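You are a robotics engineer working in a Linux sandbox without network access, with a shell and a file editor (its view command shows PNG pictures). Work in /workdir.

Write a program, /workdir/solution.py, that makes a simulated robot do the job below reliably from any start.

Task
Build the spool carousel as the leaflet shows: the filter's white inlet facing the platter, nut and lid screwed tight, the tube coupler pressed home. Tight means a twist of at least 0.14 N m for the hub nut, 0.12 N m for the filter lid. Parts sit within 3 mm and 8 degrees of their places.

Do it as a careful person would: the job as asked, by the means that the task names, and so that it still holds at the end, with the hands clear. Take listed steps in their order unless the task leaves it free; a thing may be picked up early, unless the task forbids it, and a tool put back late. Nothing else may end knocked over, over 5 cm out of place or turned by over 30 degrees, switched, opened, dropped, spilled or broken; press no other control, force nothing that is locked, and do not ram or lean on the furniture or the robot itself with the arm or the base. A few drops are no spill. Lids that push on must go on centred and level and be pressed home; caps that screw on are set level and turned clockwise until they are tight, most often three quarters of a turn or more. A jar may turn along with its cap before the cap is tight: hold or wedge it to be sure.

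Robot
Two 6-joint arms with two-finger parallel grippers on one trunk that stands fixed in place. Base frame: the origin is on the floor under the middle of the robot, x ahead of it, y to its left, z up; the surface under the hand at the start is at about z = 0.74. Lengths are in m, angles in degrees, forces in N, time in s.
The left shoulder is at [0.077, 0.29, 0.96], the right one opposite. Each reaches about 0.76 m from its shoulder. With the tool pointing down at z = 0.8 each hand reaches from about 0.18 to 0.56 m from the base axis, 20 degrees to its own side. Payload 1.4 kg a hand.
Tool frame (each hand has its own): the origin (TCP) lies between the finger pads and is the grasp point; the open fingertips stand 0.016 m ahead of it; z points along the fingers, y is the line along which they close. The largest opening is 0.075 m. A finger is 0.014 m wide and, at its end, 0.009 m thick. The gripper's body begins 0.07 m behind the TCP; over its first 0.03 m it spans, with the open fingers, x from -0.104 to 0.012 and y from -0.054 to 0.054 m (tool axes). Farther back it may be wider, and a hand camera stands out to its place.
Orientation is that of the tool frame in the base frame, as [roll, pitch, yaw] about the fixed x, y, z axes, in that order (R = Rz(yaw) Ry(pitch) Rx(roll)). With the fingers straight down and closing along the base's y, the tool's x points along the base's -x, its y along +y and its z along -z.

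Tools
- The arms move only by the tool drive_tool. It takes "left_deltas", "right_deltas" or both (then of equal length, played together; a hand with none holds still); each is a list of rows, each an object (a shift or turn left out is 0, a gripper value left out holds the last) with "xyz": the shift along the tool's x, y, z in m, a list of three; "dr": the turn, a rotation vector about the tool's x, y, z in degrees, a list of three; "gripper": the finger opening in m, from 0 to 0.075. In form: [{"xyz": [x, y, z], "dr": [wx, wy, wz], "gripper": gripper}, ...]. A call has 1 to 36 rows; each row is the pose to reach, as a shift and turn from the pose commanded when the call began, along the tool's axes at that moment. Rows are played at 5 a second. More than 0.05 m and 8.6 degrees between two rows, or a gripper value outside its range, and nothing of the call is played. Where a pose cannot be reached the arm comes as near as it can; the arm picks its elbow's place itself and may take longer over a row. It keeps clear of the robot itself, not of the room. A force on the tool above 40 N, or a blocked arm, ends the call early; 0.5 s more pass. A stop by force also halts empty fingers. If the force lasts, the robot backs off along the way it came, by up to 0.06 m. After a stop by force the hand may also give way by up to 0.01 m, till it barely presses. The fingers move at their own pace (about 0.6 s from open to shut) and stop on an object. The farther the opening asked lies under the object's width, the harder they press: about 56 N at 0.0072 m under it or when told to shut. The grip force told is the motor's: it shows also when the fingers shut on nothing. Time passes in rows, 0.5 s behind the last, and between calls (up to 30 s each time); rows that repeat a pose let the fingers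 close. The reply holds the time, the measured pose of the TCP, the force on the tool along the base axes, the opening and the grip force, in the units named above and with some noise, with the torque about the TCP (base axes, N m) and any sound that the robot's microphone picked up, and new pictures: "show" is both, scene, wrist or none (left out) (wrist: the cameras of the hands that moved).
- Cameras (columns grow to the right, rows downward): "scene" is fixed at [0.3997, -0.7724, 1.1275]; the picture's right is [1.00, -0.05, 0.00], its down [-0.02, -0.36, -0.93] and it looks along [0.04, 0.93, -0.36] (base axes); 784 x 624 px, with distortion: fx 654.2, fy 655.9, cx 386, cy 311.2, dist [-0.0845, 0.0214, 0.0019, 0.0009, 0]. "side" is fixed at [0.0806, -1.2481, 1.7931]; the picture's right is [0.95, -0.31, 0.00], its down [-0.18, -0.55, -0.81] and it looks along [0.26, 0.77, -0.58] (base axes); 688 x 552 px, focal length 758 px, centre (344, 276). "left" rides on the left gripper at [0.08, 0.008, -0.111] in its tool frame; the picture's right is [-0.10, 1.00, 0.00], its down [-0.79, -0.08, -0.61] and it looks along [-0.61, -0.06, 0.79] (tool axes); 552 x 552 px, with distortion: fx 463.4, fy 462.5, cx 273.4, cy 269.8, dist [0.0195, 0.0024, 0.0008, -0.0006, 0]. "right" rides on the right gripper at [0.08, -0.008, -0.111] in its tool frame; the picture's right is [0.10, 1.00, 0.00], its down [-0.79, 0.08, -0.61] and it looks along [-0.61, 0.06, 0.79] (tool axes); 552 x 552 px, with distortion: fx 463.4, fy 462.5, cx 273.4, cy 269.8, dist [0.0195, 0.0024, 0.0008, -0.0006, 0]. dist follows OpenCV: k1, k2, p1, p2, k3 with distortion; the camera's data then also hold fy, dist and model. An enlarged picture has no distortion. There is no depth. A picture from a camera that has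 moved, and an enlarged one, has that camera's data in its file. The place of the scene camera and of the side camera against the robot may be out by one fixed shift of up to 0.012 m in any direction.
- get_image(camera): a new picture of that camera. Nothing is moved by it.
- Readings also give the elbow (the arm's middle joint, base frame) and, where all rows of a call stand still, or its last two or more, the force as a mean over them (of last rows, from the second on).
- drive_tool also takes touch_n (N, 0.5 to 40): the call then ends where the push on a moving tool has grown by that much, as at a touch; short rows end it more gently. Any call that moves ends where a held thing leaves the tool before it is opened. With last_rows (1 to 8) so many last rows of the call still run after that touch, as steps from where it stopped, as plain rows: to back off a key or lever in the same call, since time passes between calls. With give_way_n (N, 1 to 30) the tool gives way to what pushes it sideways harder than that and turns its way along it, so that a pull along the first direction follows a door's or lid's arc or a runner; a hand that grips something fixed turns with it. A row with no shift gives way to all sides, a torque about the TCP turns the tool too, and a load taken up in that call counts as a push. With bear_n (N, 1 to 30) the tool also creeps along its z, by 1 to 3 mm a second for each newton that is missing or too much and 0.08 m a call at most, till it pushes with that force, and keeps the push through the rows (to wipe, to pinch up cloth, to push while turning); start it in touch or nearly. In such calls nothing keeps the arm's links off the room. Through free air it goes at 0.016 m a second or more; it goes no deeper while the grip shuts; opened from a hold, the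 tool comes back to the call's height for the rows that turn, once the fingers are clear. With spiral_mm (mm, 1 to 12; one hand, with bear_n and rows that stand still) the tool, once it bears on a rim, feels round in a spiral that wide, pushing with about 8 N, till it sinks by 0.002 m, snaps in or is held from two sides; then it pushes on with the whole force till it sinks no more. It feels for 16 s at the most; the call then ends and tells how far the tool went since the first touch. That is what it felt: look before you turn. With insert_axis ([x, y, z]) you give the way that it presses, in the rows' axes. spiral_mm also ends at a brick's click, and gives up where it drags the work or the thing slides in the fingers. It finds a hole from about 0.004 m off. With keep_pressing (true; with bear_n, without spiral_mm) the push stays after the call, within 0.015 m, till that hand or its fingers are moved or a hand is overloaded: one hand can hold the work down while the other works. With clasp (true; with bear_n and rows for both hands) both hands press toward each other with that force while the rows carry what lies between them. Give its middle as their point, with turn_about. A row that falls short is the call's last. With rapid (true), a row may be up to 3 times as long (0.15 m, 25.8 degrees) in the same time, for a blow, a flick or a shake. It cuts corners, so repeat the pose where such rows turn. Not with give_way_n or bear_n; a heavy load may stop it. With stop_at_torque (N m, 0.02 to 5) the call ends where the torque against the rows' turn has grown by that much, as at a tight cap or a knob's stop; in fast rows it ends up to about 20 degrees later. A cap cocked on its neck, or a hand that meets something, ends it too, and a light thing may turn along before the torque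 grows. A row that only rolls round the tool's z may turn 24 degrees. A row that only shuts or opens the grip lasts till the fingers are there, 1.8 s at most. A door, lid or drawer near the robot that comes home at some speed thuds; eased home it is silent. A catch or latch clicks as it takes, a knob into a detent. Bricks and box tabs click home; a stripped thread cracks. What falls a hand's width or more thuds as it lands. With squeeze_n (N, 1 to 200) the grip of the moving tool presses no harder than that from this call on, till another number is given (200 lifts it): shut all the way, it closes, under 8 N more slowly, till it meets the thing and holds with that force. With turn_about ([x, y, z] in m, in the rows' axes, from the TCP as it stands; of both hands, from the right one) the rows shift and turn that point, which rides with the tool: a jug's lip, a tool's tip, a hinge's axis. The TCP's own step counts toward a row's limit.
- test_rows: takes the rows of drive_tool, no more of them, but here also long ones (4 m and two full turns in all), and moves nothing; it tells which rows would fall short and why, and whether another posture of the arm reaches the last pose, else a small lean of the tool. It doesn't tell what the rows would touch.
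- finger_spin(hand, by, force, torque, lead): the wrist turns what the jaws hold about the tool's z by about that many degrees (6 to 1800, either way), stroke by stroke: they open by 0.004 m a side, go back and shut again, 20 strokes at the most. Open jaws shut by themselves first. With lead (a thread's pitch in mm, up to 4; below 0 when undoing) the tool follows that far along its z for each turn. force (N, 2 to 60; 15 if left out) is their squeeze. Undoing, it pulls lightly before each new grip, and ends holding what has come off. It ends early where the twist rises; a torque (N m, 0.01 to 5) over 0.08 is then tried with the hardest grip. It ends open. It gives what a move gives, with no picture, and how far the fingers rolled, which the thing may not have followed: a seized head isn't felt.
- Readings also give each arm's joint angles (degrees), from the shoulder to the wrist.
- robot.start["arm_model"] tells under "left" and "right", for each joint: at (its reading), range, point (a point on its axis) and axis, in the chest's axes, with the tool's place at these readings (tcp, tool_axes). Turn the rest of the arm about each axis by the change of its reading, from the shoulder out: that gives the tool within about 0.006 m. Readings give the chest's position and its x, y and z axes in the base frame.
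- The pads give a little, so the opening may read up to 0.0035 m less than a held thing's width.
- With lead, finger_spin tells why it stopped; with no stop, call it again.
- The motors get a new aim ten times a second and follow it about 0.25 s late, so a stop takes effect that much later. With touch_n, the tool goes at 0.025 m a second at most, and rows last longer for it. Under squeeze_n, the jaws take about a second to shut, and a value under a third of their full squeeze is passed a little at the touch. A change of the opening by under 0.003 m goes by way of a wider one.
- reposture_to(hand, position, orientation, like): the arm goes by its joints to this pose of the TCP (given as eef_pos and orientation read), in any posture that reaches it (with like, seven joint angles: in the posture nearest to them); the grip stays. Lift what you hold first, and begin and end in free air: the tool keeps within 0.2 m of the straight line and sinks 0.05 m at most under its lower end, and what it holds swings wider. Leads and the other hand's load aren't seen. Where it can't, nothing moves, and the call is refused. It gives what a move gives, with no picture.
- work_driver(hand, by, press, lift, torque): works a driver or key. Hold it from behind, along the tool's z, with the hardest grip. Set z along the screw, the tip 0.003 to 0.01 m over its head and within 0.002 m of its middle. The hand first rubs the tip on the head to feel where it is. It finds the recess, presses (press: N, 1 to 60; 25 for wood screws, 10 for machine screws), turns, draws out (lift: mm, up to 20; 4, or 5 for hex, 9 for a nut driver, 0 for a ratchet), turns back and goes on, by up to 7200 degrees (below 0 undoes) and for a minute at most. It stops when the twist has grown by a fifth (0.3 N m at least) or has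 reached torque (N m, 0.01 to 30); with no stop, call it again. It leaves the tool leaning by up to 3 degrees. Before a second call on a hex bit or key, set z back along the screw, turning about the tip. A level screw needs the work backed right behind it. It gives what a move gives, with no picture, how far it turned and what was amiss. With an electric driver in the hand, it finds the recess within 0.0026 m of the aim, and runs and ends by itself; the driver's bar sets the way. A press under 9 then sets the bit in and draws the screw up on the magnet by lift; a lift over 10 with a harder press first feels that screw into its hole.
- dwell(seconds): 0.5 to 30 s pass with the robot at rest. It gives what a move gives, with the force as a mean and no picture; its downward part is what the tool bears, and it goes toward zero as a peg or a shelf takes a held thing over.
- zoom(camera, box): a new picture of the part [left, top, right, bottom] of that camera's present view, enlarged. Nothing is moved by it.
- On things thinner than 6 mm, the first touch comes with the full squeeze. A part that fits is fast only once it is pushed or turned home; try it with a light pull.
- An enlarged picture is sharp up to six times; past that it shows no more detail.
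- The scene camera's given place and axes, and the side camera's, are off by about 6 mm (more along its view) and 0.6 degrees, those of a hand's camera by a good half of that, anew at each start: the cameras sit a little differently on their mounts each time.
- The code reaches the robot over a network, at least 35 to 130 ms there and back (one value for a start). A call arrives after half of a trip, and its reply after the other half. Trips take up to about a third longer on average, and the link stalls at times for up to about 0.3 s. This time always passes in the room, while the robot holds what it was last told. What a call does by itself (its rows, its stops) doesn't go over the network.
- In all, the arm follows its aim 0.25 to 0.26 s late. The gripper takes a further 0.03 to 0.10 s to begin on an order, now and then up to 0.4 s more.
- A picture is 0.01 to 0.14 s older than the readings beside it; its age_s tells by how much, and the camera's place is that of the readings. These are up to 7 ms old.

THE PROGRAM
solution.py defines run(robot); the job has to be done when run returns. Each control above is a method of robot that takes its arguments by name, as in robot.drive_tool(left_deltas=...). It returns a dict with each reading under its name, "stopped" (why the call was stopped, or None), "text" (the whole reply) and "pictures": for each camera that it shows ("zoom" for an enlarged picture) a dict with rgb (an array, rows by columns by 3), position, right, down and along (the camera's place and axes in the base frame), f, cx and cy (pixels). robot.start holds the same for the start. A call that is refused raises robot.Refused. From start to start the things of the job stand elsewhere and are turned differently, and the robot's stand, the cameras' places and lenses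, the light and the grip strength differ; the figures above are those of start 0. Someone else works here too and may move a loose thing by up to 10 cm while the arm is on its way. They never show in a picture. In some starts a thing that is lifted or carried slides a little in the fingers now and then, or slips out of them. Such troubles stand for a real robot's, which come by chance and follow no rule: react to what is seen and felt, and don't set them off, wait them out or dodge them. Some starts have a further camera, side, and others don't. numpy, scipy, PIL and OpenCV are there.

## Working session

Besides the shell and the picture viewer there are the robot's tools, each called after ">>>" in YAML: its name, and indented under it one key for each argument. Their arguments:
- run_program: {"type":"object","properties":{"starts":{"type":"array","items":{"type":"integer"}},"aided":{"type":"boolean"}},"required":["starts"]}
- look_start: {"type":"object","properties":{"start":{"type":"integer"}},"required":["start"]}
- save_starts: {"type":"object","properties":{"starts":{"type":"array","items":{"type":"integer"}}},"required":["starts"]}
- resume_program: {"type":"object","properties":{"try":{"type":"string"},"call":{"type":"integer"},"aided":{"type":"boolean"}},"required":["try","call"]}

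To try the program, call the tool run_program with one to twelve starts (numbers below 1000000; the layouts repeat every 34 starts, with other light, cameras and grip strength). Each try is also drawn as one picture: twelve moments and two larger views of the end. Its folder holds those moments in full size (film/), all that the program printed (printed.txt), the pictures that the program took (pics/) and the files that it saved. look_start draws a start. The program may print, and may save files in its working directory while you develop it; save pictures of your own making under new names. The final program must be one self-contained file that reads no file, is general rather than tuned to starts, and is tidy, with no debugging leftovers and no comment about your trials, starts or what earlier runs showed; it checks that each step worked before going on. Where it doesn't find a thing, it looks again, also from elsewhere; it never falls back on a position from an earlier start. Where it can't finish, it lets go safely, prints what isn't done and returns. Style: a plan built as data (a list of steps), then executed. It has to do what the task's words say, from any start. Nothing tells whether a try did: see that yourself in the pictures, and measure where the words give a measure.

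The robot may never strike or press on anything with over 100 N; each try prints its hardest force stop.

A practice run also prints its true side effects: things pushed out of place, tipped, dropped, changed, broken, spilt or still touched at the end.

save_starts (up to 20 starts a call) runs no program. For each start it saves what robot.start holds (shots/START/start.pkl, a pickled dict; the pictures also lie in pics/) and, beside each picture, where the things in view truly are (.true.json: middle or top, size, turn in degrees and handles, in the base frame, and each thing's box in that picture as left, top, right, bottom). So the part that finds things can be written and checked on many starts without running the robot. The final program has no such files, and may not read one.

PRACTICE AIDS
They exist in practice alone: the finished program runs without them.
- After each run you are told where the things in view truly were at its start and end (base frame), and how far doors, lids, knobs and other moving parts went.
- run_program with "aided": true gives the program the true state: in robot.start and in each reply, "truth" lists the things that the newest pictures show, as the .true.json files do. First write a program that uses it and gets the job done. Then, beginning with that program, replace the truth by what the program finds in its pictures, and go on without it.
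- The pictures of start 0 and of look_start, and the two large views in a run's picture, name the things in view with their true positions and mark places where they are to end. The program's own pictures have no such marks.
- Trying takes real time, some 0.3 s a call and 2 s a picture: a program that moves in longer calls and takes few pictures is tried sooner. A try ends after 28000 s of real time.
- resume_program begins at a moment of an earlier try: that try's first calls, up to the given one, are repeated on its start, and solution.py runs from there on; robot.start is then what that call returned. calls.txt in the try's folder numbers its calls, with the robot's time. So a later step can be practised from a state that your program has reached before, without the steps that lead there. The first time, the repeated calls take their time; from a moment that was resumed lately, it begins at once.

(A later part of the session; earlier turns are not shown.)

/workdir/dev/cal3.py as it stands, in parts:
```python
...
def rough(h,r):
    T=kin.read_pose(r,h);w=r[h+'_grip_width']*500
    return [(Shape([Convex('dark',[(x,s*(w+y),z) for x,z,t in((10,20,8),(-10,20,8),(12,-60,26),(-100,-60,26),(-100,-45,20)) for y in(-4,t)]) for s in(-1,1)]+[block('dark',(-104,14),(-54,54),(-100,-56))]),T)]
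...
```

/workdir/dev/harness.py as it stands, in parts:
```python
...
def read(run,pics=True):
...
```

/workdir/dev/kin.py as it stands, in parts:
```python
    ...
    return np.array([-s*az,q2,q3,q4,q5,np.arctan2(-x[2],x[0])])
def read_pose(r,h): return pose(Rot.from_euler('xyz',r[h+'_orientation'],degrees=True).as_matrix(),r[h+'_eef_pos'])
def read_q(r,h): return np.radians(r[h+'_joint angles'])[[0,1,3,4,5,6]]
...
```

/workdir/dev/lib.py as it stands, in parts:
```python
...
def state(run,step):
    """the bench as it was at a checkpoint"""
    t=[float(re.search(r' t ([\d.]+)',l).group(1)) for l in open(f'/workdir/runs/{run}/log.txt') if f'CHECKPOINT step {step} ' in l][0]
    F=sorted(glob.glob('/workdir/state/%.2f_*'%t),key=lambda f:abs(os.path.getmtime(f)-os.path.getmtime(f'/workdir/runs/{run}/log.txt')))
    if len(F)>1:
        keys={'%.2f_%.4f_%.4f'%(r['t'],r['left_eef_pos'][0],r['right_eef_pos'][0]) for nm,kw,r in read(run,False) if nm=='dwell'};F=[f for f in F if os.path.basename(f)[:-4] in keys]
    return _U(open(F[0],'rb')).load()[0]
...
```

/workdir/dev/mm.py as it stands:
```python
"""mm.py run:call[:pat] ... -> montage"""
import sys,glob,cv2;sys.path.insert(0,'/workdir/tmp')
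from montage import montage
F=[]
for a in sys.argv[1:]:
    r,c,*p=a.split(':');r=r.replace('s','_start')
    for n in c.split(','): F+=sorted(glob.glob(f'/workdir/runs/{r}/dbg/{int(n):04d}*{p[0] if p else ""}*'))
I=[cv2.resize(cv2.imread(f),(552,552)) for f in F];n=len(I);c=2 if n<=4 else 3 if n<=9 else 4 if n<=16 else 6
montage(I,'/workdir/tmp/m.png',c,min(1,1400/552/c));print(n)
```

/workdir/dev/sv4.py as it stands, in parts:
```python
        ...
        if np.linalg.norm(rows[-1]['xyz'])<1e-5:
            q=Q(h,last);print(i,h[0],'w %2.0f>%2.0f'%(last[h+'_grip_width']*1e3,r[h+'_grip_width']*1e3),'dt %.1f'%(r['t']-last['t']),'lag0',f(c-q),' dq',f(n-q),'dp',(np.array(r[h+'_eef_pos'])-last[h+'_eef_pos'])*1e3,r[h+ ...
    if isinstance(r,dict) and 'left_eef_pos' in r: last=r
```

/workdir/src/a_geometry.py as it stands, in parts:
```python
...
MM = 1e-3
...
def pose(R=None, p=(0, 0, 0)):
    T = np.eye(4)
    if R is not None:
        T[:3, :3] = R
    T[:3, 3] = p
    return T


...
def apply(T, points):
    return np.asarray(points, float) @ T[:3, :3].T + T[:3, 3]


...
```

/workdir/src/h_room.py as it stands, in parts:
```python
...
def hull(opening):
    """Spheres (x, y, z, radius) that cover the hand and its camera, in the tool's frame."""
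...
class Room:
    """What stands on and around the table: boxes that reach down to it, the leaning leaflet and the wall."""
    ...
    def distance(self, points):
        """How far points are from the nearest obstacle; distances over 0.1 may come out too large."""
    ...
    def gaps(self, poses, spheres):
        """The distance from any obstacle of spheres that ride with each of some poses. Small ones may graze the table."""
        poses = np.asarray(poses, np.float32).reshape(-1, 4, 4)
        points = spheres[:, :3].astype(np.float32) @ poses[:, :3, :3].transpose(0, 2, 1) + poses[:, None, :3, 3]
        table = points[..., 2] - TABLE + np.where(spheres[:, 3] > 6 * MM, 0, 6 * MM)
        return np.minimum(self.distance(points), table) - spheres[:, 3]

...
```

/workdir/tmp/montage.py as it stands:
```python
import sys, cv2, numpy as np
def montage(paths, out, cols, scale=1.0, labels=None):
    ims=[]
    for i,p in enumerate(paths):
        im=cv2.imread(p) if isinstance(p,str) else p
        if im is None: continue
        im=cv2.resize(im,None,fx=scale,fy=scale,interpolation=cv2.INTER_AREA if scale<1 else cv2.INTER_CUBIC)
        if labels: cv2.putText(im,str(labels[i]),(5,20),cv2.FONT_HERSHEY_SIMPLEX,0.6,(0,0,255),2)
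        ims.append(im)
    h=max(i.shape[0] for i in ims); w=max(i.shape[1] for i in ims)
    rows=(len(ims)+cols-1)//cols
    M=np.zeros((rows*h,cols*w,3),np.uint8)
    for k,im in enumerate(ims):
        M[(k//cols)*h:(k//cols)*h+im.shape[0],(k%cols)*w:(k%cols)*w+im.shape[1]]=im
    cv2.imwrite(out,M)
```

View /workdir/tmp/m.png

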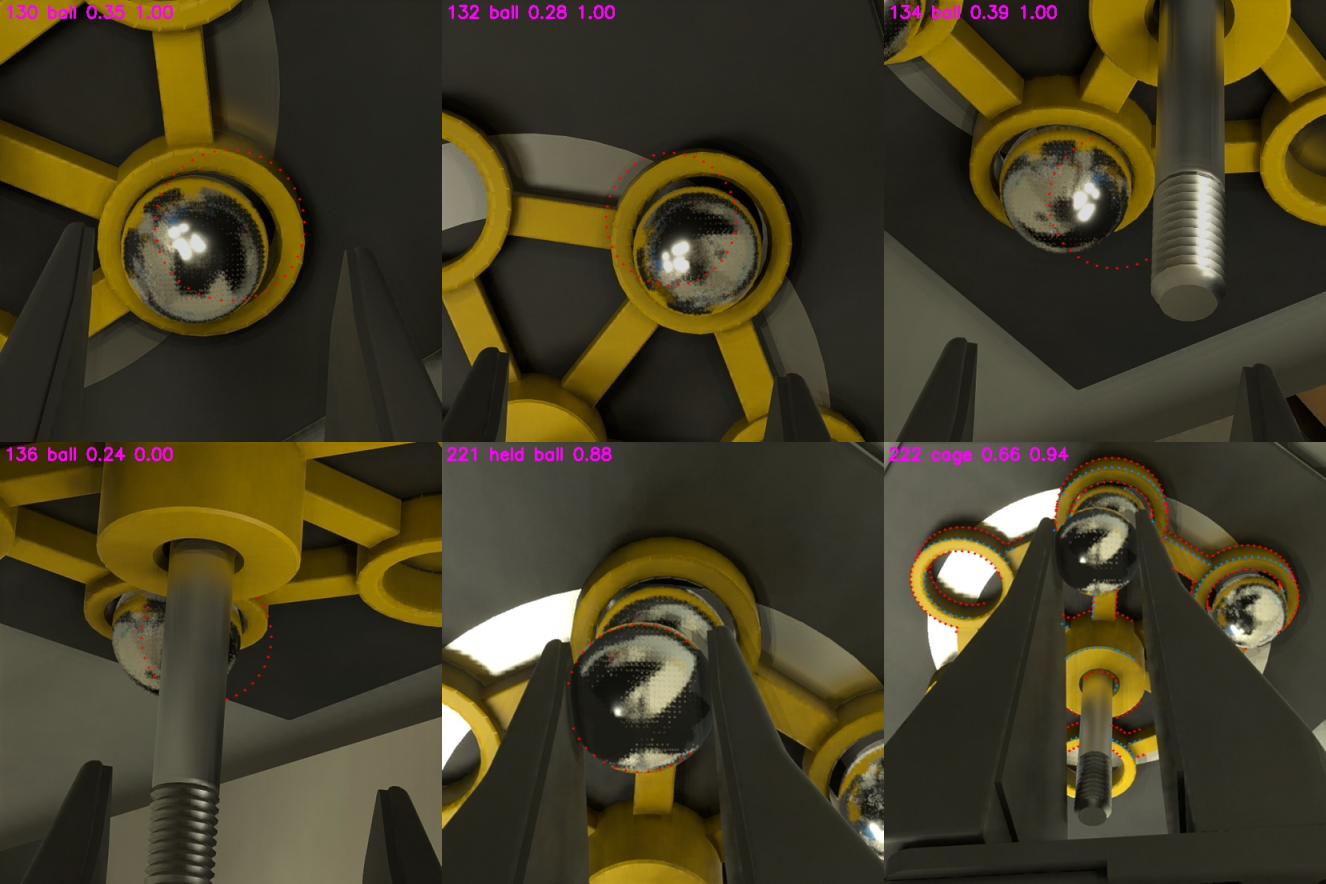

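```bash
cd /workdir; export OMP_NUM_THREADS=1; grep -l "robot's body" runs/*/log.txt; cat dev/lib.py | head -70; cat src/g_finding.py
```

```text
runs/027_start11/log.txt
runs/029_start30/log.txt
"""loads the src files into one namespace (development only)"""
import glob,os,sys,pickle,time
sys.path.insert(0,'/workdir/tmp')
from montage import montage
for _f in sorted(glob.glob(os.environ.get('SRC','/workdir/src')+'/[a-y]_*.py')):
    exec(compile(open(_f).read(),_f,'exec'),globals())
np.set_printoptions(precision=2,suppress=True,linewidth=190)
def overlay(view,items,sc=1.0,box=None,r=1):
    im=cv2.resize(view.rgb[:,:,::-1].copy(),None,fx=sc,fy=sc,interpolation=cv2.INTER_CUBIC)
    for k,it in enumerate(items):
        shape,T=it[:2];P,D,w=outline(view,shape,T,it[2] if len(it)>2 else ())
        if len(P)==0: continue
        for p,x in zip(view.project(apply(T,P)),w):
            cv2.circle(im,tuple(int(round(v*8)) for v in (p+.5)*sc-.5),8*r,[(0,0,255),(255,0,255),(0,255,0)][k%3] if x>.9 else (255,128,0),-1,cv2.LINE_AA,3)
    if box is not None:
        c=(view.project(box[0])*sc).astype(int);h=int(box[1]/view.pixel_size(box[0])*sc)
        im=cv2.getRectSubPix(im,(2*h,2*h),tuple(map(float,c)));im=cv2.resize(im,(box[2],box[2]),interpolation=cv2.INTER_AREA)
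    return im
from harness import *
def load_run(run):
    """calibrated arms and all wrist views of a run"""
    out=pickle.load(open(f'/workdir/runs/{run}/out.pkl','rb'));R=Replay(run)
    A={h:Arm(R,h,s) for h,s in(('left',1),('right',-1))}
    for h,a in A.items(): a.mount=out[h]['mount'];a.white=out[h]['white'];a.adjust(out[h]['errors'])
    V={}
    for i,(nm,kw,r) in enumerate(read(run)):
        if nm in('drive_tool','reposture_to') and isinstance(r,dict):
            h=kw.get('hand') or ('left' if 'left_deltas' in kw else 'right');a=A[h];a.take(r)
            if h in r['pictures']: V[i]=a.look();V[i].who=h
    for h,a in A.items():
        balance_white(a,[v for v in V.values() if v.who==h][:8])
    for i,v in V.items(): V[i]=A[v.who].view(*v.source);V[i].who=v.who
    return out,A,V
import json,re
NAMES={'ball cage':'cage','spool platter':'platter','ball bearing':'bearing','brass washer':'washer','filter post':'post','hub adapter':'adapter','filter housing':'housing','hub nut':'nut','felt wiper':'felt','steel ball':'ball','carousel base':'base'}
def truth(run,base):
    """true start poses, carried into the frame in which the base is at `base`"""
    s=int(re.search(r'start(\d+)',run).group(1))%34
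    th=json.load(open(f'/workdir/shots/{s}/pics/000_scene.true.json'))['things']
    P=[(NAMES.get(t['name'],t['name']),pose(rot(UP*t['yaw']*DEG),[*t['centre'][:2],t['foot_top_z'][0]]),t) for t in th]
    G=base@inv(P[0][1]@at(-34))
    return [(n,G@T,t) for n,T,t in P[1:]]
def mosaic(V,h=0,xr=(.8,.1),yr=(.62,-.62),px=.001):
    X,Y=np.meshgrid(np.arange(*xr,-px),np.arange(*yr,-px),indexing='ij');P=np.stack([X,Y,0*X+TABLE+h],-1)
    acc=np.zeros(P.shape);best=np.zeros(X.shape)
    for v in V:
        uv=v.project(P);ok=cv2.resize(v.shows(P[::5,::5].reshape(-1,3)).reshape(P[::5,::5].shape[:2]).astype(np.uint8),X.shape[::-1],interpolation=cv2.INTER_NEAREST)>0
        w=ok/(.1+np.linalg.norm(P[...,:2]-v.eye[:2],axis=-1));m=w>best;best[m]=w[m];acc[m]=v.sample(v.balanced,uv)[m]
    return np.clip(acc[:,:,::-1]*1.1,0,255).astype(np.uint8)
def shots(run,match):
    """(entry, view) for the debug pictures of a run whose text matches"""
    f=open(f'/workdir/runs/{run}/fits.pkl','rb');E=[]
    while True:
        try:E.append(pickle.load(f))
        except EOFError:break
    E=[e for e in E if re.search(match,e['text'])];want={e['n'] for e in E}|{e['n']-1 for e in E};pics={};n=-1
    for nm,kw,r in read(run,False):
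        if isinstance(r,dict):
            n+=1
            if n in want: pics[n]=r['pictures']
    for e in E:
        wide=e['text'].startswith('base')
        c=[p for k in(e['n'],e['n']-1) for nm,p in pics.get(k,{}).items() if (nm!='zoom')==wide]
        if not c: continue
        p=dict(c[0],rgb=cv2.imdecode(c[0]['rgb'],1))
        v=View(p,e['place'],[(Hand(e['opening']),e['tool']),(SHELF,np.eye(4))],e.get('white',(.85,.87,.78)));v.tool=e['tool'];v.source=(p,None,None,e['opening'])
        k,T,ot=e['poses'][0];e.update(kind=k,T=T,others=[(SHAPES[a],b) for a,b in ot]);yield e,v
def log(*a): print(*a)
def show(*a): pass
def side_look(*a): pass


# ---------------------------------------------------------------------------------------------
# Finding things
# ---------------------------------------------------------------------------------------------

BENCH = ((0.15, 0.80), (-0.58, 0.58))
FARTHEST = 0.55
ON_THE_LEVEL = [0.01, 0.01, 1e-6, 1e-5, 1e-5, 20 * DEG]


@dataclass(eq=False)
class Thing:
    """Something on the table; `wound` is how many degrees it has been screwed on, `fast` that it is tight or snapped in."""
    kind: str
    pose: np.ndarray
    wound: float = 0.0
    fast: bool = False

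    @property
    def shape(self):
        return SHAPES[self.kind]

    @property
    def middle(self):
        return apply(self.pose, self.shape.middle)

    @property
    def top(self):
        return apply(self.pose, self.shape.corners)[:, 2].max()

    @property
    def upright(self):
        return self.pose[2, 2] > 0.9


def models(things, without=None):
    return [(t.shape, t.pose) for t in things if t is not without]


def on_bench(point):
    return all(low < value < high for value, (low, high) in zip(point, BENCH))


def level_grid(step, height=TABLE, bounds=BENCH):
    x, y = np.meshgrid(*(np.arange(*b, step) for b in bounds), indexing='ij')
    return np.stack([x, y, np.full_like(x, height)], -1)


def blobs(view, colour, height, areas):
    """Where patches of a colour lie, taken to be at `height`, with an area in the given range."""
    mask = cv2.morphologyEx(view.mask(colour).astype(np.uint8), cv2.MORPH_CLOSE, np.ones((5, 5), np.uint8))
    _, _, stats, centres = cv2.connectedComponentsWithStats(mask)
    found = []
    for area, centre in zip(stats[1:, cv2.CC_STAT_AREA], centres[1:]):
        if area >= 8:
            point = view.on_level(centre, height)
            if areas[0] < area * view.pixel_size(point) ** 2 < areas[1] and on_bench(point):
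                found.append(point)
    return found


def spots(view, spot, height):
    """Where a disc is brighter (or darker) than every part of a ring round it, and by how much."""
    cell, (x0, x1), (y0, y1) = min(spot.disc / 2, 2.5), *BENCH
    ground = np.array([[0, cell * MM, x0], [cell * MM, 0, y0], [0, 0, height]]) - np.outer(view.eye, UP)
    onto = view.matrix @ view.place[:3, :3].T @ ground
    size = int((y1 - y0) / MM / cell), int((x1 - x0) / MM / cell)
    inner, outer = (cv2.warpPerspective(pick(spot.sign * view.image, 2), onto, size, flags=cv2.INTER_LINEAR | cv2.WARP_INVERSE_MAP,
                                        borderValue=border) for pick, border in ((np.min, -999), (np.max, 0)))
    reach = round(spot.ring / cell)
    ring = cv2.circle(np.zeros((2 * reach + 1,) * 2, np.uint8), (reach, reach), reach, 1)
    contrast = cv2.blur(inner, (int(1.5 * spot.disc / cell) | 1,) * 2) - cv2.dilate(cv2.blur(outer, (3, 3)), ring)
    rows, columns = np.nonzero((contrast > spot.least) & (contrast == cv2.dilate(contrast, np.ones_like(ring))))
    pixels = np.c_[columns, rows, np.ones(len(rows))] @ onto.T
    return [(view.on_level(pixel[:2] / pixel[2], height), strength)
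            for pixel, strength in zip(pixels, contrast[rows, columns]) if 0 < pixel[2] < FARTHEST]


def floor_under(point, things):
    """The height of the table, or of a plate that lies above it, under a point."""
    heights = [TABLE]
    for thing in things:
        if thing.kind in ('base', 'tray', 'platter'):
            corners, local = thing.shape.solids[0].corners(), apply(inv(thing.pose), point)
            inside = ((local > corners.min(0)) & (local < corners.max(0)))[:2].all()
            if inside and (thing.kind != 'platter' or 0.017 < np.hypot(*local[:2]) < thing.shape.radius):
                heights.append(thing.pose[2, 3] + corners[:, 2].max())
    return max(heights)


def hints(view, kind, rest, things):
    """For each hint in a picture of a part that lies in the manner of `rest`: the poses that it may have."""
    shape, cue = SHAPES[kind], KINDS[kind].cue
    if kind == 'tray':
        held = [(TRAY_SEATS[t.kind][:3, 3], t.pose[:3, 3]) for t in things if t.kind in TRAY_SEATS]
        pairs = [(seat, point, bearing(other - point) - bearing(other_seat - seat))
                 for (seat, point), (other_seat, other) in combinations(held, 2)
                 if abs(np.linalg.norm((other - point)[:2]) - np.linalg.norm(other_seat - seat)) < 0.02]
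        return [[pose(p=[*point[:2], TABLE]) @ spin(angle + turn * DEG) @ pose(p=[*-seat[:2], 0]) for turn in range(-8, 9, 4)]
                for seat, point, angle in pairs[:1]]
    if isinstance(cue, Spot):
        mark = apply(rest, UP * cue.height * MM)
        points = [point for point, _ in spots(view, cue, TABLE + mark[2])]
    else:
        coloured = shape.colours == cue
        mark, area = apply(rest, shape.dots[coloured].mean(0)), shape.area * coloured.mean()
        points = blobs(view, cue, TABLE + mark[2], (0.05 * area, 0.75 * area))
    period = shape.period if rest[2, 2] > 0.9 else np.pi if len(shape.solids) == 1 else 2 * np.pi
    turns = np.arange(-16, 17, 4) * DEG if kind == 'leaflet' else np.arange(1e-6, period + 2e-6, min(period / 2, 0.006 / shape.size) or 1)
    found = []
    for point in points:
        floor = TABLE if kind in TRAY_SEATS and rest is KINDS[kind].rests[0] else floor_under(point, things)
        point = view.on_level(view.project(point), floor + mark[2])
        if view.shows(point[None] + UP * 0.002, models(things)).all():
            found.append([pose(p=[*point[:2], floor]) @ spin(turn) @ pose(p=[*-mark[:2], 0]) @ rest for turn in turns])
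    return found


def in_the_way(view, shape, T, things):
    """The models of those things that may hide some of a shape, or of what is just round it."""
    sight = apply(T, shape.middle) - view.eye
    return models(t for t in things for aside in [t.middle - view.eye]
                  if aside @ aside - (aside @ unit(sight)) ** 2 < (t.shape.size + shape.size + 0.015) ** 2)


def spill(view, shape, T, colour, others):
    """The share of the ground just round a shape that has the shape's colour."""
    middle = apply(T, shape.middle)
    reach = np.linalg.norm((apply(T, shape.corners) - middle)[:, :2], axis=1).max()
    ring = middle + polar(reach + 5 * MM, np.arange(24) * 15 * DEG, 0.0)
    return view.share(colour, ring, others + [(shape, T)])


def best_guess(view, kind, guesses, things, reach=0.012):
    """The (score, pose) of the best of some guesses at a part's pose. A true find scores about 0.6."""
    shape, cue = SHAPES[kind], KINDS[kind].cue
    others = in_the_way(view, shape, guesses[0], things)
    if cue in HUES and kind != 'leaflet' and spill(view, shape, guesses[0], cue, others) > 0.3:
        return 0.0, guesses[0]
    shares = np.array([colour_share(view, shape, T, others) for T in guesses[::4]]).repeat(4)
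    tried = [slide(view, shape, T, reach, others) for T, share in zip(guesses, shares) if share > max(0.3, 0.6 * shares.max())]
    T, edges = max(tried, key=lambda pair: pair[1] * (0.5 + colour_share(view, shape, pair[0], others)), default=(guesses[0], 0.0))
    if edges > 0.3:
        T = fit_edges([view], shape, T, ON_THE_LEVEL, 3 * MM, others).pose
        edges = slide(view, shape, T, 0, others)[1]
    return edges * colour_share(view, shape, T, others), T


def glints(view, things):
    """The (score, pose) of each likely ball in a picture. From afar its outline is too faint to go by."""
    glint, found, circle = KINDS['ball'].cue, [], polar(1.0, np.arange(16) * 22.5 * DEG, 0.0)
    for point, contrast in spots(view, glint, TABLE + glint.height * MM):
        floor = floor_under(point, things)
        point = view.on_level(view.project(point), floor + glint.height * MM)
        T = pose(p=[*point[:2], floor])
        others = in_the_way(view, SHAPES['ball'], T, things)
        if view.shows(np.r_[[point], point + 0.002 * circle], others).all() and view.share('steel', point + 0.006 * circle, others) > 0.75:
            found.append((min(contrast / 55, 1) * min(0.3 + view.share('table', point + 0.022 * circle, others), 1), T))
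    return found


def likeness(view, kind, T, others):
    """How much a part's surface looks as it should in an enlarged picture, from 0 to 1. A ball's is mottled."""
    if kind != 'ball':
        return colour_share(view, SHAPES[kind], T, others)
    count, facing = np.arange(150), view.place[:3, :3].T
    points = polar(np.sqrt(count / 150) * 6 * MM, count * 2.4, 0.0)[:, None] + polar(0.25 * MM, np.arange(6) * 60 * DEG, 0.0)
    points = apply(T, SHAPES[kind].middle) + points @ facing
    seen = view.shows(points[:, 0] - facing[2] * 6 * MM, others)
    return min(np.median(view.sample(view.image, view.project(points))[seen].std(1).mean(1)) / 7.8, 1) if seen.sum() > 30 else 0.0


def sightings(view, kind, rest, things):
    if kind == 'ball':
        return glints(view, things)
    return [best_guess(view, kind, guesses, things) for guesses in hints(view, kind, rest, things)]


def taken(point, things):
    """Whether a part is already known to lie at a point. On a wide one that is built in, another may have fallen."""
    return any(np.linalg.norm((t.middle - point)[:2]) < min(t.shape.radius, 0.02 if t.pose[2, 3] > TABLE + 0.004 else 1) + 0.004
               for t in things if t.kind not in ('base', 'tray', 'leaflet'))


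def search(views, kind, things):
    """The (score, pose) of each place at which the pictures agree on a part of some kind, the best first."""
    shape, found = SHAPES[kind], []
    for rest in KINDS[kind].rests:
        marks = [(score, T, view) for view in views for score, T in sightings(view, kind, rest, things) if score > 0.15]
        marks = [mark for mark in marks if not taken(apply(mark[1], shape.middle), things)]
        marks.sort(key=lambda mark: -mark[0] / mark[2].pixel_size(mark[1][:3, 3]) ** 0.5)
        while marks:
            _, T, best = marks[0]
            near = [np.linalg.norm(apply(mark[1], shape.middle) - apply(T, shape.middle)) < 0.014 for mark in marks]
            scores = {view: score for score, _, view in reversed([m for m, n in zip(marks, near) if n])}
            marks = [m for m, n in zip(marks, near) if not n]
            dots, limit = apply(T, shape.dots[::10]), min(1.6 * best.pixel_size(T[:3, 3]), FARTHEST / best.focus[0])
            for view in views:
                if view.pixel_size(T[:3, 3]) < limit and view.shows(dots, in_the_way(view, shape, T, things)).mean() > 0.9:
                    scores.setdefault(view, 0.0)
            found.append((np.mean(sorted(scores.values())[-3:]) * (1 - 0.1 / len(scores)) * (1 if rest[2, 2] > 0.9 or kind == 'felt' else 0.7), T))
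        if kind != 'felt' and any(score > 0.55 for score, _ in found):
            break
    return sorted(found, key=lambda pair: -pair[0])


def refine(views, thing, things):
    """A thing's pose from the nearest few pictures together; one alone misjudges how far off a tall or long thing is."""
    shape, others, dots = thing.shape, models(things, thing), apply(thing.pose, thing.shape.dots[::10])
    near = sorted((view for view in views if view.shows(dots).mean() > 0.6), key=lambda view: view.pixel_size(thing.middle))[:4]
    guesses = [thing.pose] + [slide(view, shape, thing.pose, 0.015, others)[0] for view in near]
    return max((fit_edges(near, shape, T, ON_THE_LEVEL, 3 * MM, others) for T in guesses), key=lambda fit: fit.share).pose


def fit_base(view, guesses, others=lambda T: ()):
    """Fits the base from some rough guesses, allowing for an uncalibrated camera. Gives the best fit if it is any good."""
    shape, best = SHAPES['base'], None
    for T in guesses:
        T = slide(view, shape, T, 0.025, others(T))[0]
        for start in (10, 6, 3):
            fit = fit_edges([view], shape, T, [0.02] * 3 + [3 * DEG] * 3, start * MM, others(T))
            T = fit.pose
        if fit.seen > 120 and fit.share > (best.share if best else 0.55):
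            best = fit
            if best.share > 0.85:
                break
    return best


def find_base(view, others=lambda T: ()):
    """Searches a picture for the base by its orange socket."""
    guesses = [pose(rot(UP * a), [*point[:2], TABLE]) @ at(-120)
               for point in blobs(view, 'orange', TABLE + 0.016, (120e-6, 1400e-6)) for a in np.arange(0, 360, 7.5) * DEG]
    shares = np.array([colour_share(view, SHAPES['base'], T, others(T)) for T in guesses])
    return fit_base(view, [guesses[i] for i in np.argsort(-shares)[:6] if shares[i] > 0.55], others)


def find_wall(views):
    """How far to the left the table's grey gives way to the wall's warmer tint."""
    grid = level_grid(0.004, bounds=((0.32, 0.72), (0.34, 0.70)))[::3]
    rise, count = np.zeros(grid.shape[1] - 8), np.zeros(grid.shape[1] - 8)
    for view in views:
        red, _, blue = np.moveaxis(view.sample(view.image, view.project(grid)), -1, 0)
        tint = np.where(view.shows(grid.reshape(-1, 3)).reshape(red.shape), (red - blue) / (red + blue + 1), np.nan)
        steps = np.clip(tint[:, 8:] - tint[:, :-8], -0.02, 0.02)
        rise, count = rise + np.nansum(steps, 0), count + np.isfinite(steps).sum(0)
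    return grid[0, np.convolve(rise / (count + 5), np.ones(7), 'same').argmax() + 4, 1]


def find_clutter(views, things):
    """Boxes round the coloured things that are not of the kit."""
    cells = level_grid(0.005, TABLE + 0.01)
    votes = np.zeros(cells.shape[:2])
    for view in views:
        pixels = view.project(cells)
        inside = ((pixels > 0) & (pixels < view.size - 1)).all(-1)
        u, v = pixels[inside].round().astype(int).T
        votes[inside] += view.mask('vivid')[v, u] - 1.0 * view.mask('table')[v, u]
    known = Room([box for t in things for box in footprints(t.shape, t.pose)], wall=1.0).distance(cells - UP * 0.009)
    count, labels = cv2.connectedComponents(((votes > 0) & (known > 0.015)).astype(np.uint8))
    patches = [cells[labels == k][:, :2].astype(np.float32) for k in range(1, count)]
    return [(*centre, angle * DEG, size[0] / 2, size[1] / 2, 0.005, TABLE + 0.03)
            for centre, size, angle in (cv2.minAreaRect(patch) for patch in patches if len(patch) >= 4)]
```

```bash
cd /workdir/dev; export OMP_NUM_THREADS=1; cat > an39.py <<'E'
from lib import *
for run in ('029_start30','027_start11'):
    n=-1;c=0
    for nm,kw,r in read(run,False):
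        if not isinstance(r,dict): continue
        n+=1
        if "robot's body" in r['text'] and c<4:
            c+=1
            h='left' if 'left_deltas' in kw else 'right'
            T=pose(Rotation.from_euler('xyz',r[h+'_orientation'],degrees=True).as_matrix(),r[h+'_eef_pos'])
            sp=hull(r[h+'_grip_width']);g=Room(wall=2).gaps(T,sp)[0]
            pts=apply(T,sp[:,:3]);d=Room(wall=2).distance(pts)-sp[:,3]
            i=d.argmin();print(run,n,h,T[:3,3],r[h+'_grip_width'],'gap',d[i]/MM,'sphere',sp[i]/MM,pts[i]/MM,r[h+'_wrist_force'])
            print('   ',r['text'][:300].replace('\n',' '))
E
python3 an39.py; cd ..; grep -n "robot's body" -B6 -A4 runs/027_start11/log.txt | cut -c1-200; sed -n '/STEP cage/,$p' runs/029_start24/log.txt | head -70 | cut -c1-150
```

```text
029_start30 289 left [0.26 0.14 0.84] 0.0749 gap 12.114914059071102 sphere [-72.   -54.45 -48.     8.  ] [175.95  85.7  876.45] [-0.4, 0.4, -0.9]
    t: 550.1 left_eef_pos: [0.2562, 0.1395, 0.843] left_orientation: [178.9, -10.2, 68.8] left_wrist_force: [-0.4, 0.4, -0.9] left_torque: [-0.04, -0.03, -0.02] left_grip_width: 0.0749 left_gripper_force: 0.0 left_joint angles: [53.7, 13.4, 0.0, 125.2, 46.0, 99.1, -57.2] left_elbow: [0.1072, 0.2336, 1.2
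029_start30 293 left [0.26 0.14 0.83] 0.0749 gap 4.565931617507211 sphere [-84.   -60.45 -58.     8.  ] [164.49  73.89 875.07] [0.7, 0.0, 2.4]
    t: 555.0 left_eef_pos: [0.2564, 0.1366, 0.8339] left_orientation: [178.4, -9.8, 68.2] left_wrist_force: [0.7, 0.0, 2.4] left_torque: [0.01, 0.02, 0.03] left_grip_width: 0.0749 left_gripper_force: 0.1 left_joint angles: [54.1, 14.3, 0.0, 126.4, 43.2, 99.1, -57.6] left_elbow: [0.1059, 0.2329, 1.2168] 
029_start30 297 left [0.26 0.14 0.83] 0.0749 gap 5.633472945878258 sphere [-84.   -60.45 -58.     8.  ] [165.35  73.26 875.92] [-1.3, 2.4, 0.8]
    t: 560.2 left_eef_pos: [0.257, 0.1363, 0.8347] left_orientation: [178.6, -9.9, 68.3] left_wrist_force: [-1.3, 2.4, 0.8] left_torque: [0.03, -0.02, -0.03] left_grip_width: 0.0749 left_gripper_force: 0.1 left_joint angles: [53.9, 14.6, 0.0, 126.0, 43.6, 99.1, -57.6] left_elbow: [0.1091, 0.2284, 1.214]
029_start30 301 left [0.26 0.14 0.83] 0.0749 gap 5.189693842035392 sphere [-84.   -60.45 -58.     8.  ] [165.45  73.37 875.42] [0.4, 0.2, 1.7]
    t: 565.6 left_eef_pos: [0.2573, 0.1362, 0.8343] left_orientation: [178.5, -9.9, 68.2] left_wrist_force: [0.4, 0.2, 1.7] left_torque: [0.04, 0.04, -0.04] left_grip_width: 0.0749 left_gripper_force: 0.1 left_joint angles: [54.0, 14.5, 0.0, 126.1, 43.4, 99.2, -57.6] left_elbow: [0.1128, 0.2302, 1.2149]
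027_start11 493 left [ 0.21 -0.02  0.82] 0.011 gap 12.66980266653201 sphere [  0. -42. -76.  15.] [170.17  19.21 889.11] [1.4, -2.5, 6.1]
    t: 929.5 left_eef_pos: [0.2105, -0.0214, 0.8238] left_orientation: [-174.9, 34.7, 97.0] left_wrist_force: [1.4, -2.5, 6.1] left_torque: [-0.08, -0.05, 0.06] left_grip_width: 0.011 left_gripper_force: 25.3 left_joint angles: [58.9, 13.2, 0.0, 132.3, 4.0, 71.8, -20.7] left_elbow: [0.1019, 0.2268, 1.21
438-[488]   close 0.75 263 (-0.0 -0.1 -0.2 | -0.1 -0.0 0.1)
439-[488]   before [-0.32  2.53 25.21] q3 129
440-[489]   sunk to 14: [-0.02 -0.66 14.49] [-0.7 -0.5  1. ] 
441-[490]   sunk to 0: [ 0.5  -0.95  3.26] [ 0.2 -0.7  3.5] 
442-[491]   press 3 [ 0.77 -0.62  3.54] [ 1.3 -2.8 -0.4] 
443-[492]   press 7 [0.49 0.38 2.66] [ 0.5 -2.5  3.4] 
444:[494] TROUBLE the left arm was stopped: row 1 (row 1: the arm would meet the robot's body; short by 0.004 m and 1.0 degrees)
445-[495]   put 3.90 at 219 -22 862 yaw -87 pitch 32
446-[497]   held 0.92 81 (0.1 1.4 0.2 | 0.1 1.5 0.3)
447-[497]   base 0.84 104 (-0.7 1.2 1.3 | 0.1 0.0 -1.2) z 0.8
448-[497]   close 0.84 208 (0.0 0.4 0.3 | -0.0 -0.0 0.1)
[41] STEP cage t 131.9
[41] cage left 0.68 at 253 290 765 yaw -19 pitch -10 
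[43]   measure cage 0.55 0.99 972 (-0.1 0.2 0.6 | 0.0 -0.1 -0.0)
[43]   grasp 0.68 at 251 292 765 yaw -18 pitch -10
[46]   measure cage 0.66 0.99 833 (0.3 0.2 0.6 | 0.1 -0.0 0.0)
[46]   grasp 0.68 at 251 292 766 yaw -18 pitch -10
[47]   down [-0.58  0.01 -0.06] q3 130
[48]   shut 22.8 20.9 [-0.57  0.07  0.13]
[49]   put 0.67 at 296 98 854 yaw -40 pitch -10
[51]   held 0.64 740 (-0.1 0.1 0.8 | -0.0 -0.1 -0.0)
[51]   slid 0.64 739 (-0.1 0.1 0.9 | -0.1 -0.1 0.0)
[51]   base 0.07 215 (15.7 -2.3 0.1 | 0.0 0.0 0.4) z 0.1
[52]   base found 0.61 (-28.3 -301.0 -0.8 | -0.4 -0.4 178.9)
[52] TROUBLE the base was not where it had been
[53] STEP cage t 176.0
[53] TROUBLE there is no room to put the cage down
[54]   put 0.12 at 321 39 786 yaw -50 pitch -10
[56]   held 0.52 746 (-0.9 -0.5 0.8 | -0.7 0.2 -2.6)
[56]   slid 0.30 743 (-1.5 0.1 2.7 | 0.1 -0.4 -0.8)
[60] STEP cage t 189.0
[60] cage right 1.11 at 310 51 764 yaw 50 pitch -0 
[64]   measure cage 0.33 0.93 949 (0.4 -0.4 -0.0 | 0.0 -0.0 -0.2)
[64]   grasp 1.13 at 312 54 764 yaw 49 pitch 0
[67]   measure cage 0.35 0.92 823 (0.3 0.3 0.0 | -0.1 -0.0 -0.2)
[67]   grasp 1.13 at 312 55 764 yaw 49 pitch -0
[72]   down [ 0.22 -0.4   2.32] q3 67
[73]   shut 22.9 26.2 [ 0.02 -1.1   3.06]
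[74]   put 0.89 at 266 -203 856 yaw 79 pitch -0
[76]   held 0.27 757 (-2.7 -0.0 -0.1 | -0.1 0.5 0.0)
[76]   slid 0.75 745 (-3.7 0.1 4.8 | 0.2 -0.1 -0.5)
[76]   base 0.28 313 (0.3 -1.5 -0.1 | -0.0 -0.0 -0.1) z -0.1
[77]   base found 0.83 (2.3 239.1 2.5 | -0.3 2.1 -178.2)
[77] TROUBLE the base was not where it had been
[78] STEP cage t 227.6
[78]   put 0.79 at 270 39 851 yaw 61 pitch -0
[80]   held 0.81 750 (-0.0 -0.4 -0.2 | -0.0 0.1 0.1)
[80]   base 0.93 211 (1.1 0.7 -0.8 | 0.1 0.1 -0.5) z -0.8
[80]   close 0.93 419 (0.0 0.0 -0.0 | 0.1 -0.0 0.0)
[81]   settled [ 0.45  0.22 66.2 ]
[83]   held 0.79 758 (-0.2 -0.5 0.4 | -0.0 0.1 0.0)
[83]   slid 0.81 756 (-0.2 -0.5 0.5 | -0.0 0.1 0.0)
[83]   base 0.95 206 (-0.3 -1.0 0.0 | -0.1 0.0 -0.0) z -0.8
[83]   close 0.95 407 (-0.0 0.0 -0.0 | 0.0 0.0 0.0)
[83]   before [ 0.76  0.96 66.74] q3 76
[84]   sunk to 55: [-0.09 -0.6  54.63] [ 0.4 -0.2  1. ] 
[85]   sunk to 0: [ 0.49 -0.15  0.33] [0.8 0.2 2.2] 
[87]   base 0.63 205 (0.5 0.3 1.0 | -0.0 -0.1 -0.0) z 0.1
[88]   measure cage 0.16 0.55 943 (-1.0 -1.1 6.5 | 0.2 -0.3 -28.5)
[89]   base 0.70 179 (-1.1 -0.0 -1.3 | 0.0 0.2 0.0) z -1.1
[90]   measure cage 0.15 0.48 881 (0.8 0.0 2.7 | 0.0 -0.0 -0.3)
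[91]   base 0.69 190 (0.6 0.5 0.1 | -0.1 -0.1 0.1) z -1.0
[92]   measure cage 0.16 0.63 730 (0.3 3.8 12.0 | -0.1 0.0 22.2)
[93]   base 0.76 313 (-0.0 1.1 1.0 | 0.2 0.1 -0.2) z -0.0
[94]   measure cage 0.18 0.64 901 (-0.3 1.8 7.0 | -0.1 0.4 -6.3)
[117] found cage 0.4 [ 286.03 -380.06  740.  ] 
[117] TROUBLE the cage did not stay in its place
[119] STEP cage t 328.8
[121]   measure cage 0.20 0.66 995 (0.4 5.4 0.0 | 0.0 -0.0 0.2)
[181] TROUBLE the cage was not where it had been seen
[183] STEP cage t 496.7
[204] found cage 0.41 [ 286.16 -379.71  740.  ] 
[206]   measure cage 0.18 0.76 989 (3.7 5.8 -0.0 | 0.0 0.0 0.0)
[266] TROUBLE the cage was not where it had been seen
[268] STEP cage t 716.9
[289] found cage 0.32 [ 285.83 -379.9   740.  ] 
[291]   measure cage 0.21 0.80 986 (3.6 5.5 -0.0 | -0.0 -0.0 3.2)
[351] TROUBLE the cage was not where it had been seen
[353] STEP cage t 941.3
[374] found cage 0.39 [ 285.8  -379.64  740.  ] 
[376]   measure cage 0.20 0.78 988 (2.8 6.1 -0.0 | 0.0 -0.0 3.0)
```

```bash
cd /workdir; export OMP_NUM_THREADS=1; python3 dev/mm.py 029s24:51,56,64,76,83,87,88,90,93,121; sed -n 84,92p runs/029_start24/calls.txt | cut -c1-250
```

```text
13
84 238.6 s drive_tool
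85 241.7 s drive_tool
86 243.0 s drive_tool
87 245.6 s drive_tool
88 246.1 s zoom
89 250.0 s drive_tool
90 250.2 s zoom
91 255.4 s drive_tool
92 255.7 s zoom
```

View /workdir/tmp/m.png

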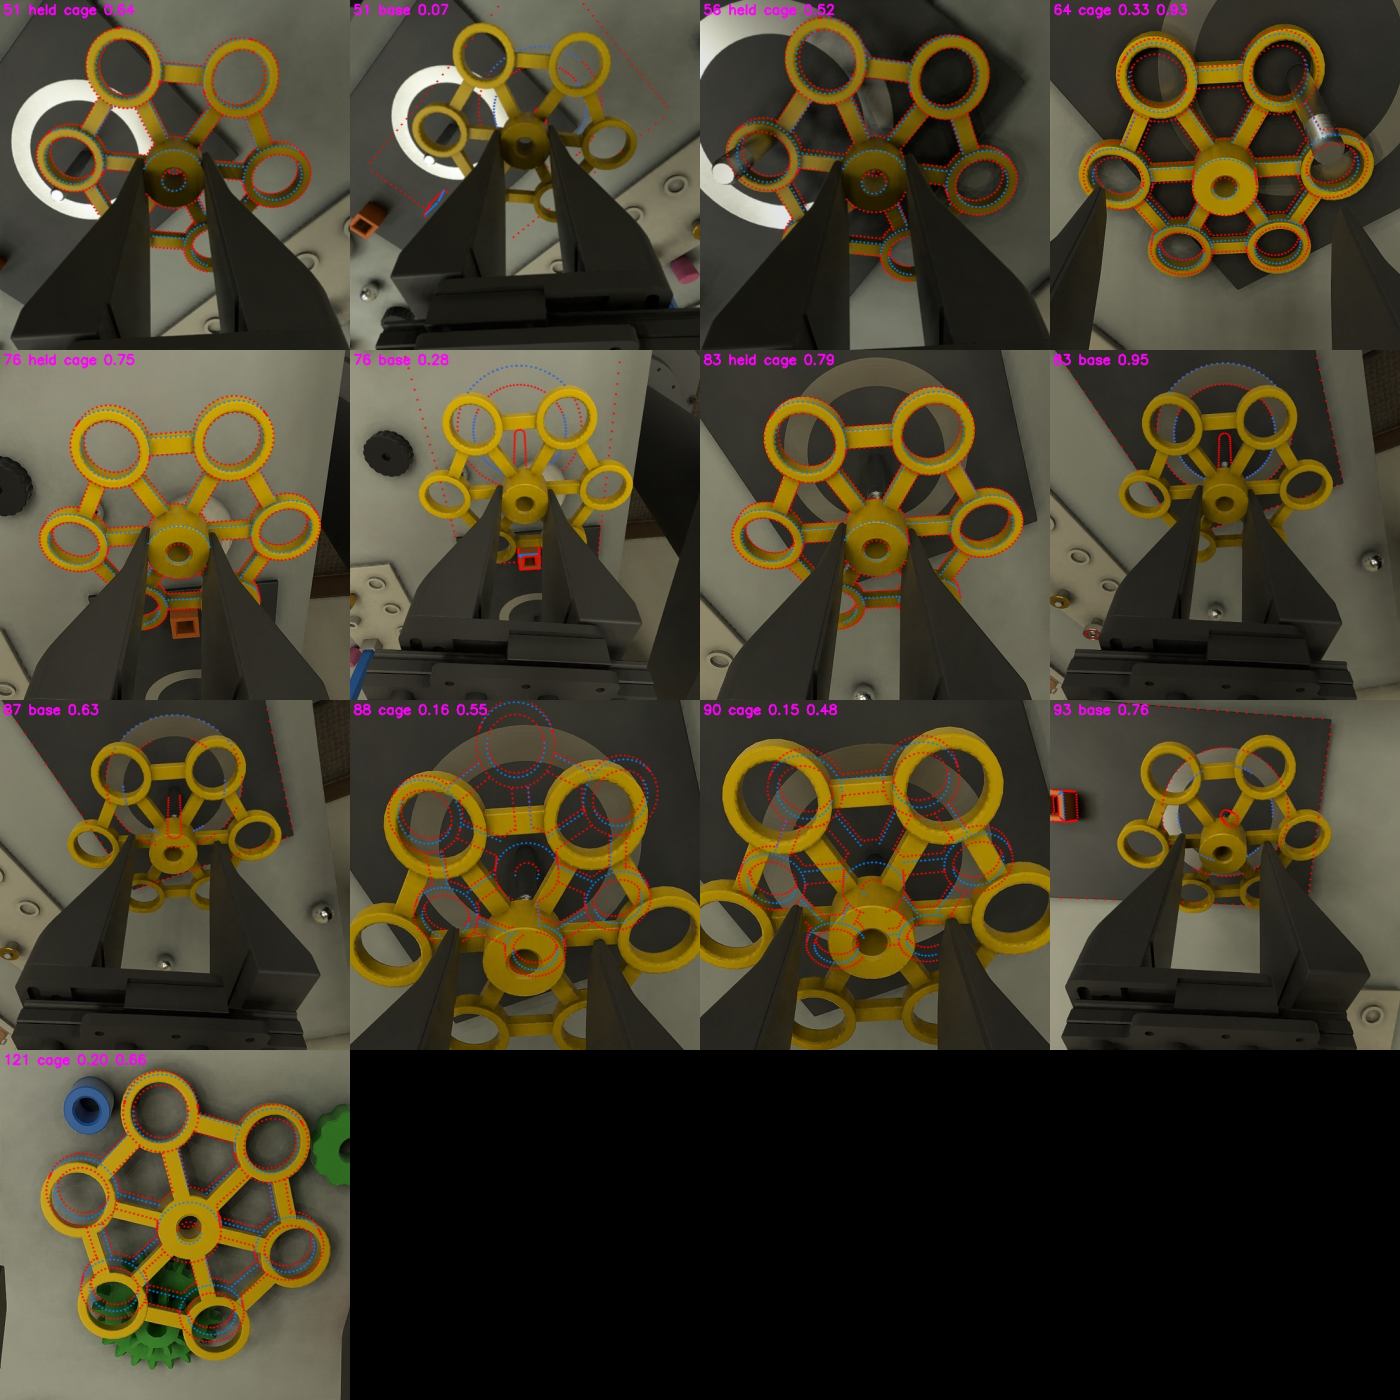

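```bash
cd /workdir/dev; export OMP_NUM_THREADS=1; cat > an40.py <<'E'
from lib import *
n=-1
for nm,kw,r in read('029_start24',False):
    if not isinstance(r,dict): continue
    n+=1
    if 85<=n<=97 and nm=='drive_tool':
        h='left' if 'left_deltas' in kw else 'right'
        print(n,[x.get('gripper') for x in kw[h+'_deltas'] if 'gripper' in x],r[h+'_grip_width'],r[h+'_gripper_force'],r.get('heard'))
    if n>97: break
E
python3 an40.py; cat ../src/c_parts.py
```

```text
85 [] 0.0229 23.7 None
86 [0.044] 0.0409 0.1 None
87 [] 0.0409 0.2 None
89 [] 0.0409 0.1 None
91 [] 0.041 0.0 None
93 [] 0.041 0.0 None
95 [] 0.041 0.0 None
97 [0.075] 0.0746 0.0 None


# ---------------------------------------------------------------------------------------------
# The kit. Each part has its origin in the middle of its underside; the base has it under the axle.
# ---------------------------------------------------------------------------------------------

def at(x=0.0, y=0.0, z=0.0, turn=0.0):
    """A pose given in mm and degrees."""
    return pose(rot(UP * turn * DEG), np.array([x, y, z]) * MM)


def make_base():
    wall = [(x, side * x, z) for x, z in ((6.2, 6), (10.2, 6), (10.2, 26), (7.2, 26), (6.2, 25)) for side in (-1, 1)]
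    return Shape([plate('dark', (-71.9, 139.9), (-71.9, 71.9), (1.8, 6), 0.8), tube('steel', 36, 48, 6, 6.05),
                  Turned('steel', [(0, 6), (3.87, 6), (3.87, 65.6), (2.9, 67), (0, 67)])]
                 + [Convex('orange', wall, at(120, turn=a)) for a in range(0, 360, 90)], 2 * np.pi)


def make_cage():
    solids = [tube('yellow', 4.4, 12, 0, 17.2)]
    for turn in range(0, 360, 60):
        pocket = at(turn=turn) @ at(42)
        solids += [tube('yellow', 9.95, 13.5, 0, 6.1, pocket), block('yellow', (11, 29.5), (-3, 3), (0, 4.5), at(turn=turn)),
                   block('yellow', (12.5, 29.5), (-3, 3), (0, 4.5), pocket @ at(turn=120))]
    return Shape(solids, 60 * DEG)


def make_housing():
    cup = [(0, 14.6), (15.4, 14.6), (16, 15.2), (16, 32.2), (13.45, 32.2), (13.45, 37.8), (10.55, 37.8), (10.55, 18), (0, 18)]
    inlet = [(0, 15.5), (4, 15.5), (4, 21.2), (4.9, 24.2), (0, 24.2)]
    return Shape([prism('orange', 4, [(10.2, 0), (10.2, 14.6)]), Turned('orange', cup),
                  Turned('pale', inlet, pose(rot([0, -np.pi / 2, 0]), UP * 24.3 * MM))], 2 * np.pi)


def make_tray():
    pin = [(0, 6), (6.5, 6), (6.5, 16), (3.5, 16), (3.5, 21), (0, 21)]
    return Shape([block('pale', (-140, 140), (-50, 50), (2, 6)), block('pale', (-10, 10), (-10, 10), (6, 18), at(0, 27.5)),
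                  tube('pale', 3.2, 6.8, 6, 15, at(55, 27.5))]
                 + [Turned('pale', pin, at(x, 27.5)) for x in (-115, -60)]
                 + [tube('pale', 6.5, 9.5, 6, 9, at(x, -27.3)) for x in range(-115, 116, 46)], 2 * np.pi)


def make_leaflet():
    """The leaning sheet, known by the teal disc in its lower corner."""
    sheet = pose(rot([0, -61.7 * DEG, 0]), np.array([-21.7, 0, 3.4]) * MM)
    return Shape([block('pale', (0, 297), (-85, 334), (-3, 0), sheet), block('dark', (11, 79.7), (-65.3, 34.9), (0, 0.05), sheet),
                  tube('teal', 12, 29.5, 0.05, 0.1, sheet @ at(45.8))], 2 * np.pi)


SHAPES = {
    'base': make_base(), 'cage': make_cage(), 'housing': make_housing(), 'tray': make_tray(), 'leaflet': make_leaflet(),
    'ball': Shape([Ball('steel', 9.5)]),
    'platter': Shape([disc('teal', 4.6, 65, 4, 0.8), tube('dark', 52, 60, 4, 4.3),
                      Turned('teal', [(4.6, 4), (17, 4), (17, 25.3), (16.3, 26), (11.4, 26), (11.4, 19), (4.6, 19)])]),
    'adapter': Shape([Turned('pale', [(17.45, 0), (25.75, 0), (25.75, 11.7), (21.65, 21.8), (17.45, 21.8)])]),
    'bearing': Shape([disc('steel', 4.05, 11, 7, 0.55), tube('red', 6, 9.42, 7, 7.03)]),
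    'washer': Shape([disc('yellow', 4.6, 9.95, 2, 0.45)]),
    'nut': Shape([disc('green', 4.4, 14.2, 12, 0.3, lobes=(10, 1.75))], 36 * DEG),
    'post': Shape([prism('blue', 4, [(5, 0), (6.03, 1), (6.03, 79), (5, 80)], flat=0.8)], 90 * DEG),
    'felt': Shape([disc('pink', 0, 10, 19.2, 0.95)]),
    'lid': Shape([disc('dark', 3.2, 17.6, 12.7, 0.45, lobes=(18, 0.88))], 20 * DEG),
    'coupler': Shape([Turned('yellow', [(0, 0), (2, 0), (2.95, 1.2), (2.95, 6), (0, 6)]), prism('yellow', 6, [(6, 6), (6, 17)]),
                      tube('blue', 0, 5.03, 17, 20), tube('pale', 0, 2, 20, 46)], 60 * DEG),
}
POST_IN_HOLDER = Shape([prism('blue', 4, [(6.03, 11.2), (6.03, 79), (5, 80)], flat=0.8)], 90 * DEG)
TRAY_SEATS = {'bearing': at(-115, 27.5, 16), 'washer': at(-60, 27.5, 16), 'post': at(0, 27.5, 6)}


def lying(radius, roll=0.0):
    """The pose of a part that has fallen on its side."""
    return at(z=radius) @ pose(rot([0, np.pi / 2, 0])) @ at(turn=roll)


@dataclass(frozen=True)
class Spot:
    """How a grey part shows from above: a disc, at some height, that is brighter (sign 1) or darker than a ring."""
    height: float
    disc: float
    ring: float
    sign: int
    least: float


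@dataclass(frozen=True)
class Kind:
    """How to find and hold a part.

    cue: the colour or the Spot that gives it away; rests: the poses in which it may lie;
    width, tips and slack: where the fingers take it, as its width, their ends' height and how much higher these may be, in mm;
    sides: the yaws, in degrees, from which the hand may take it; squeeze: how hard it is held, in N.
    """
    cue: object
    rests: tuple = (at(),)
    width: float = 0.0
    tips: float = 0.0
    slack: float = 4.0
    sides: tuple = tuple(range(0, 360, 10))
    squeeze: float = 25

    @property
    def opening(self):
        """How far the fingers are open, in m, as they come down on it."""
        return (self.width + 11) * MM


KINDS = {
    'leaflet': Kind('teal'),
    'platter': Kind('teal', width=34, tips=10),
    'cage': Kind('yellow', width=24, tips=8),
    'post': Kind('blue', (at(z=6), lying(6)), width=12, tips=58, sides=(0, 90, 180, 270)),
    'bearing': Kind('red', (at(z=16), at()), width=22, tips=2.5, slack=2),
    'washer': Kind('yellow', (at(z=16), at()), width=20, tips=-4, slack=3),
    'tray': Kind('pale'),
    'housing': Kind('orange', (at(), lying(16, 90), lying(16, 0), lying(16, -90)), width=32, tips=16,
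                    sides=tuple(yaw % 360 for side in (0, 180) for yaw in range(side - 40, side + 41, 10))),
    'nut': Kind('green', width=27.5, tips=3),
    'felt': Kind('pink', (at(), lying(10)), width=20, tips=10),
    'coupler': Kind('blue', (at(), lying(6)), width=12, tips=9.5, sides=tuple(range(30, 360, 60)), squeeze=40),
    'adapter': Kind(Spot(22, 13, 19.5, -1, 10), width=51.5, tips=3),
    'lid': Kind(Spot(8, 14, 27, -1, 20), width=35, tips=3),
    'ball': Kind(Spot(13, 2.5, 8, 1, 12), width=19, tips=4.5, slack=3),
}
```

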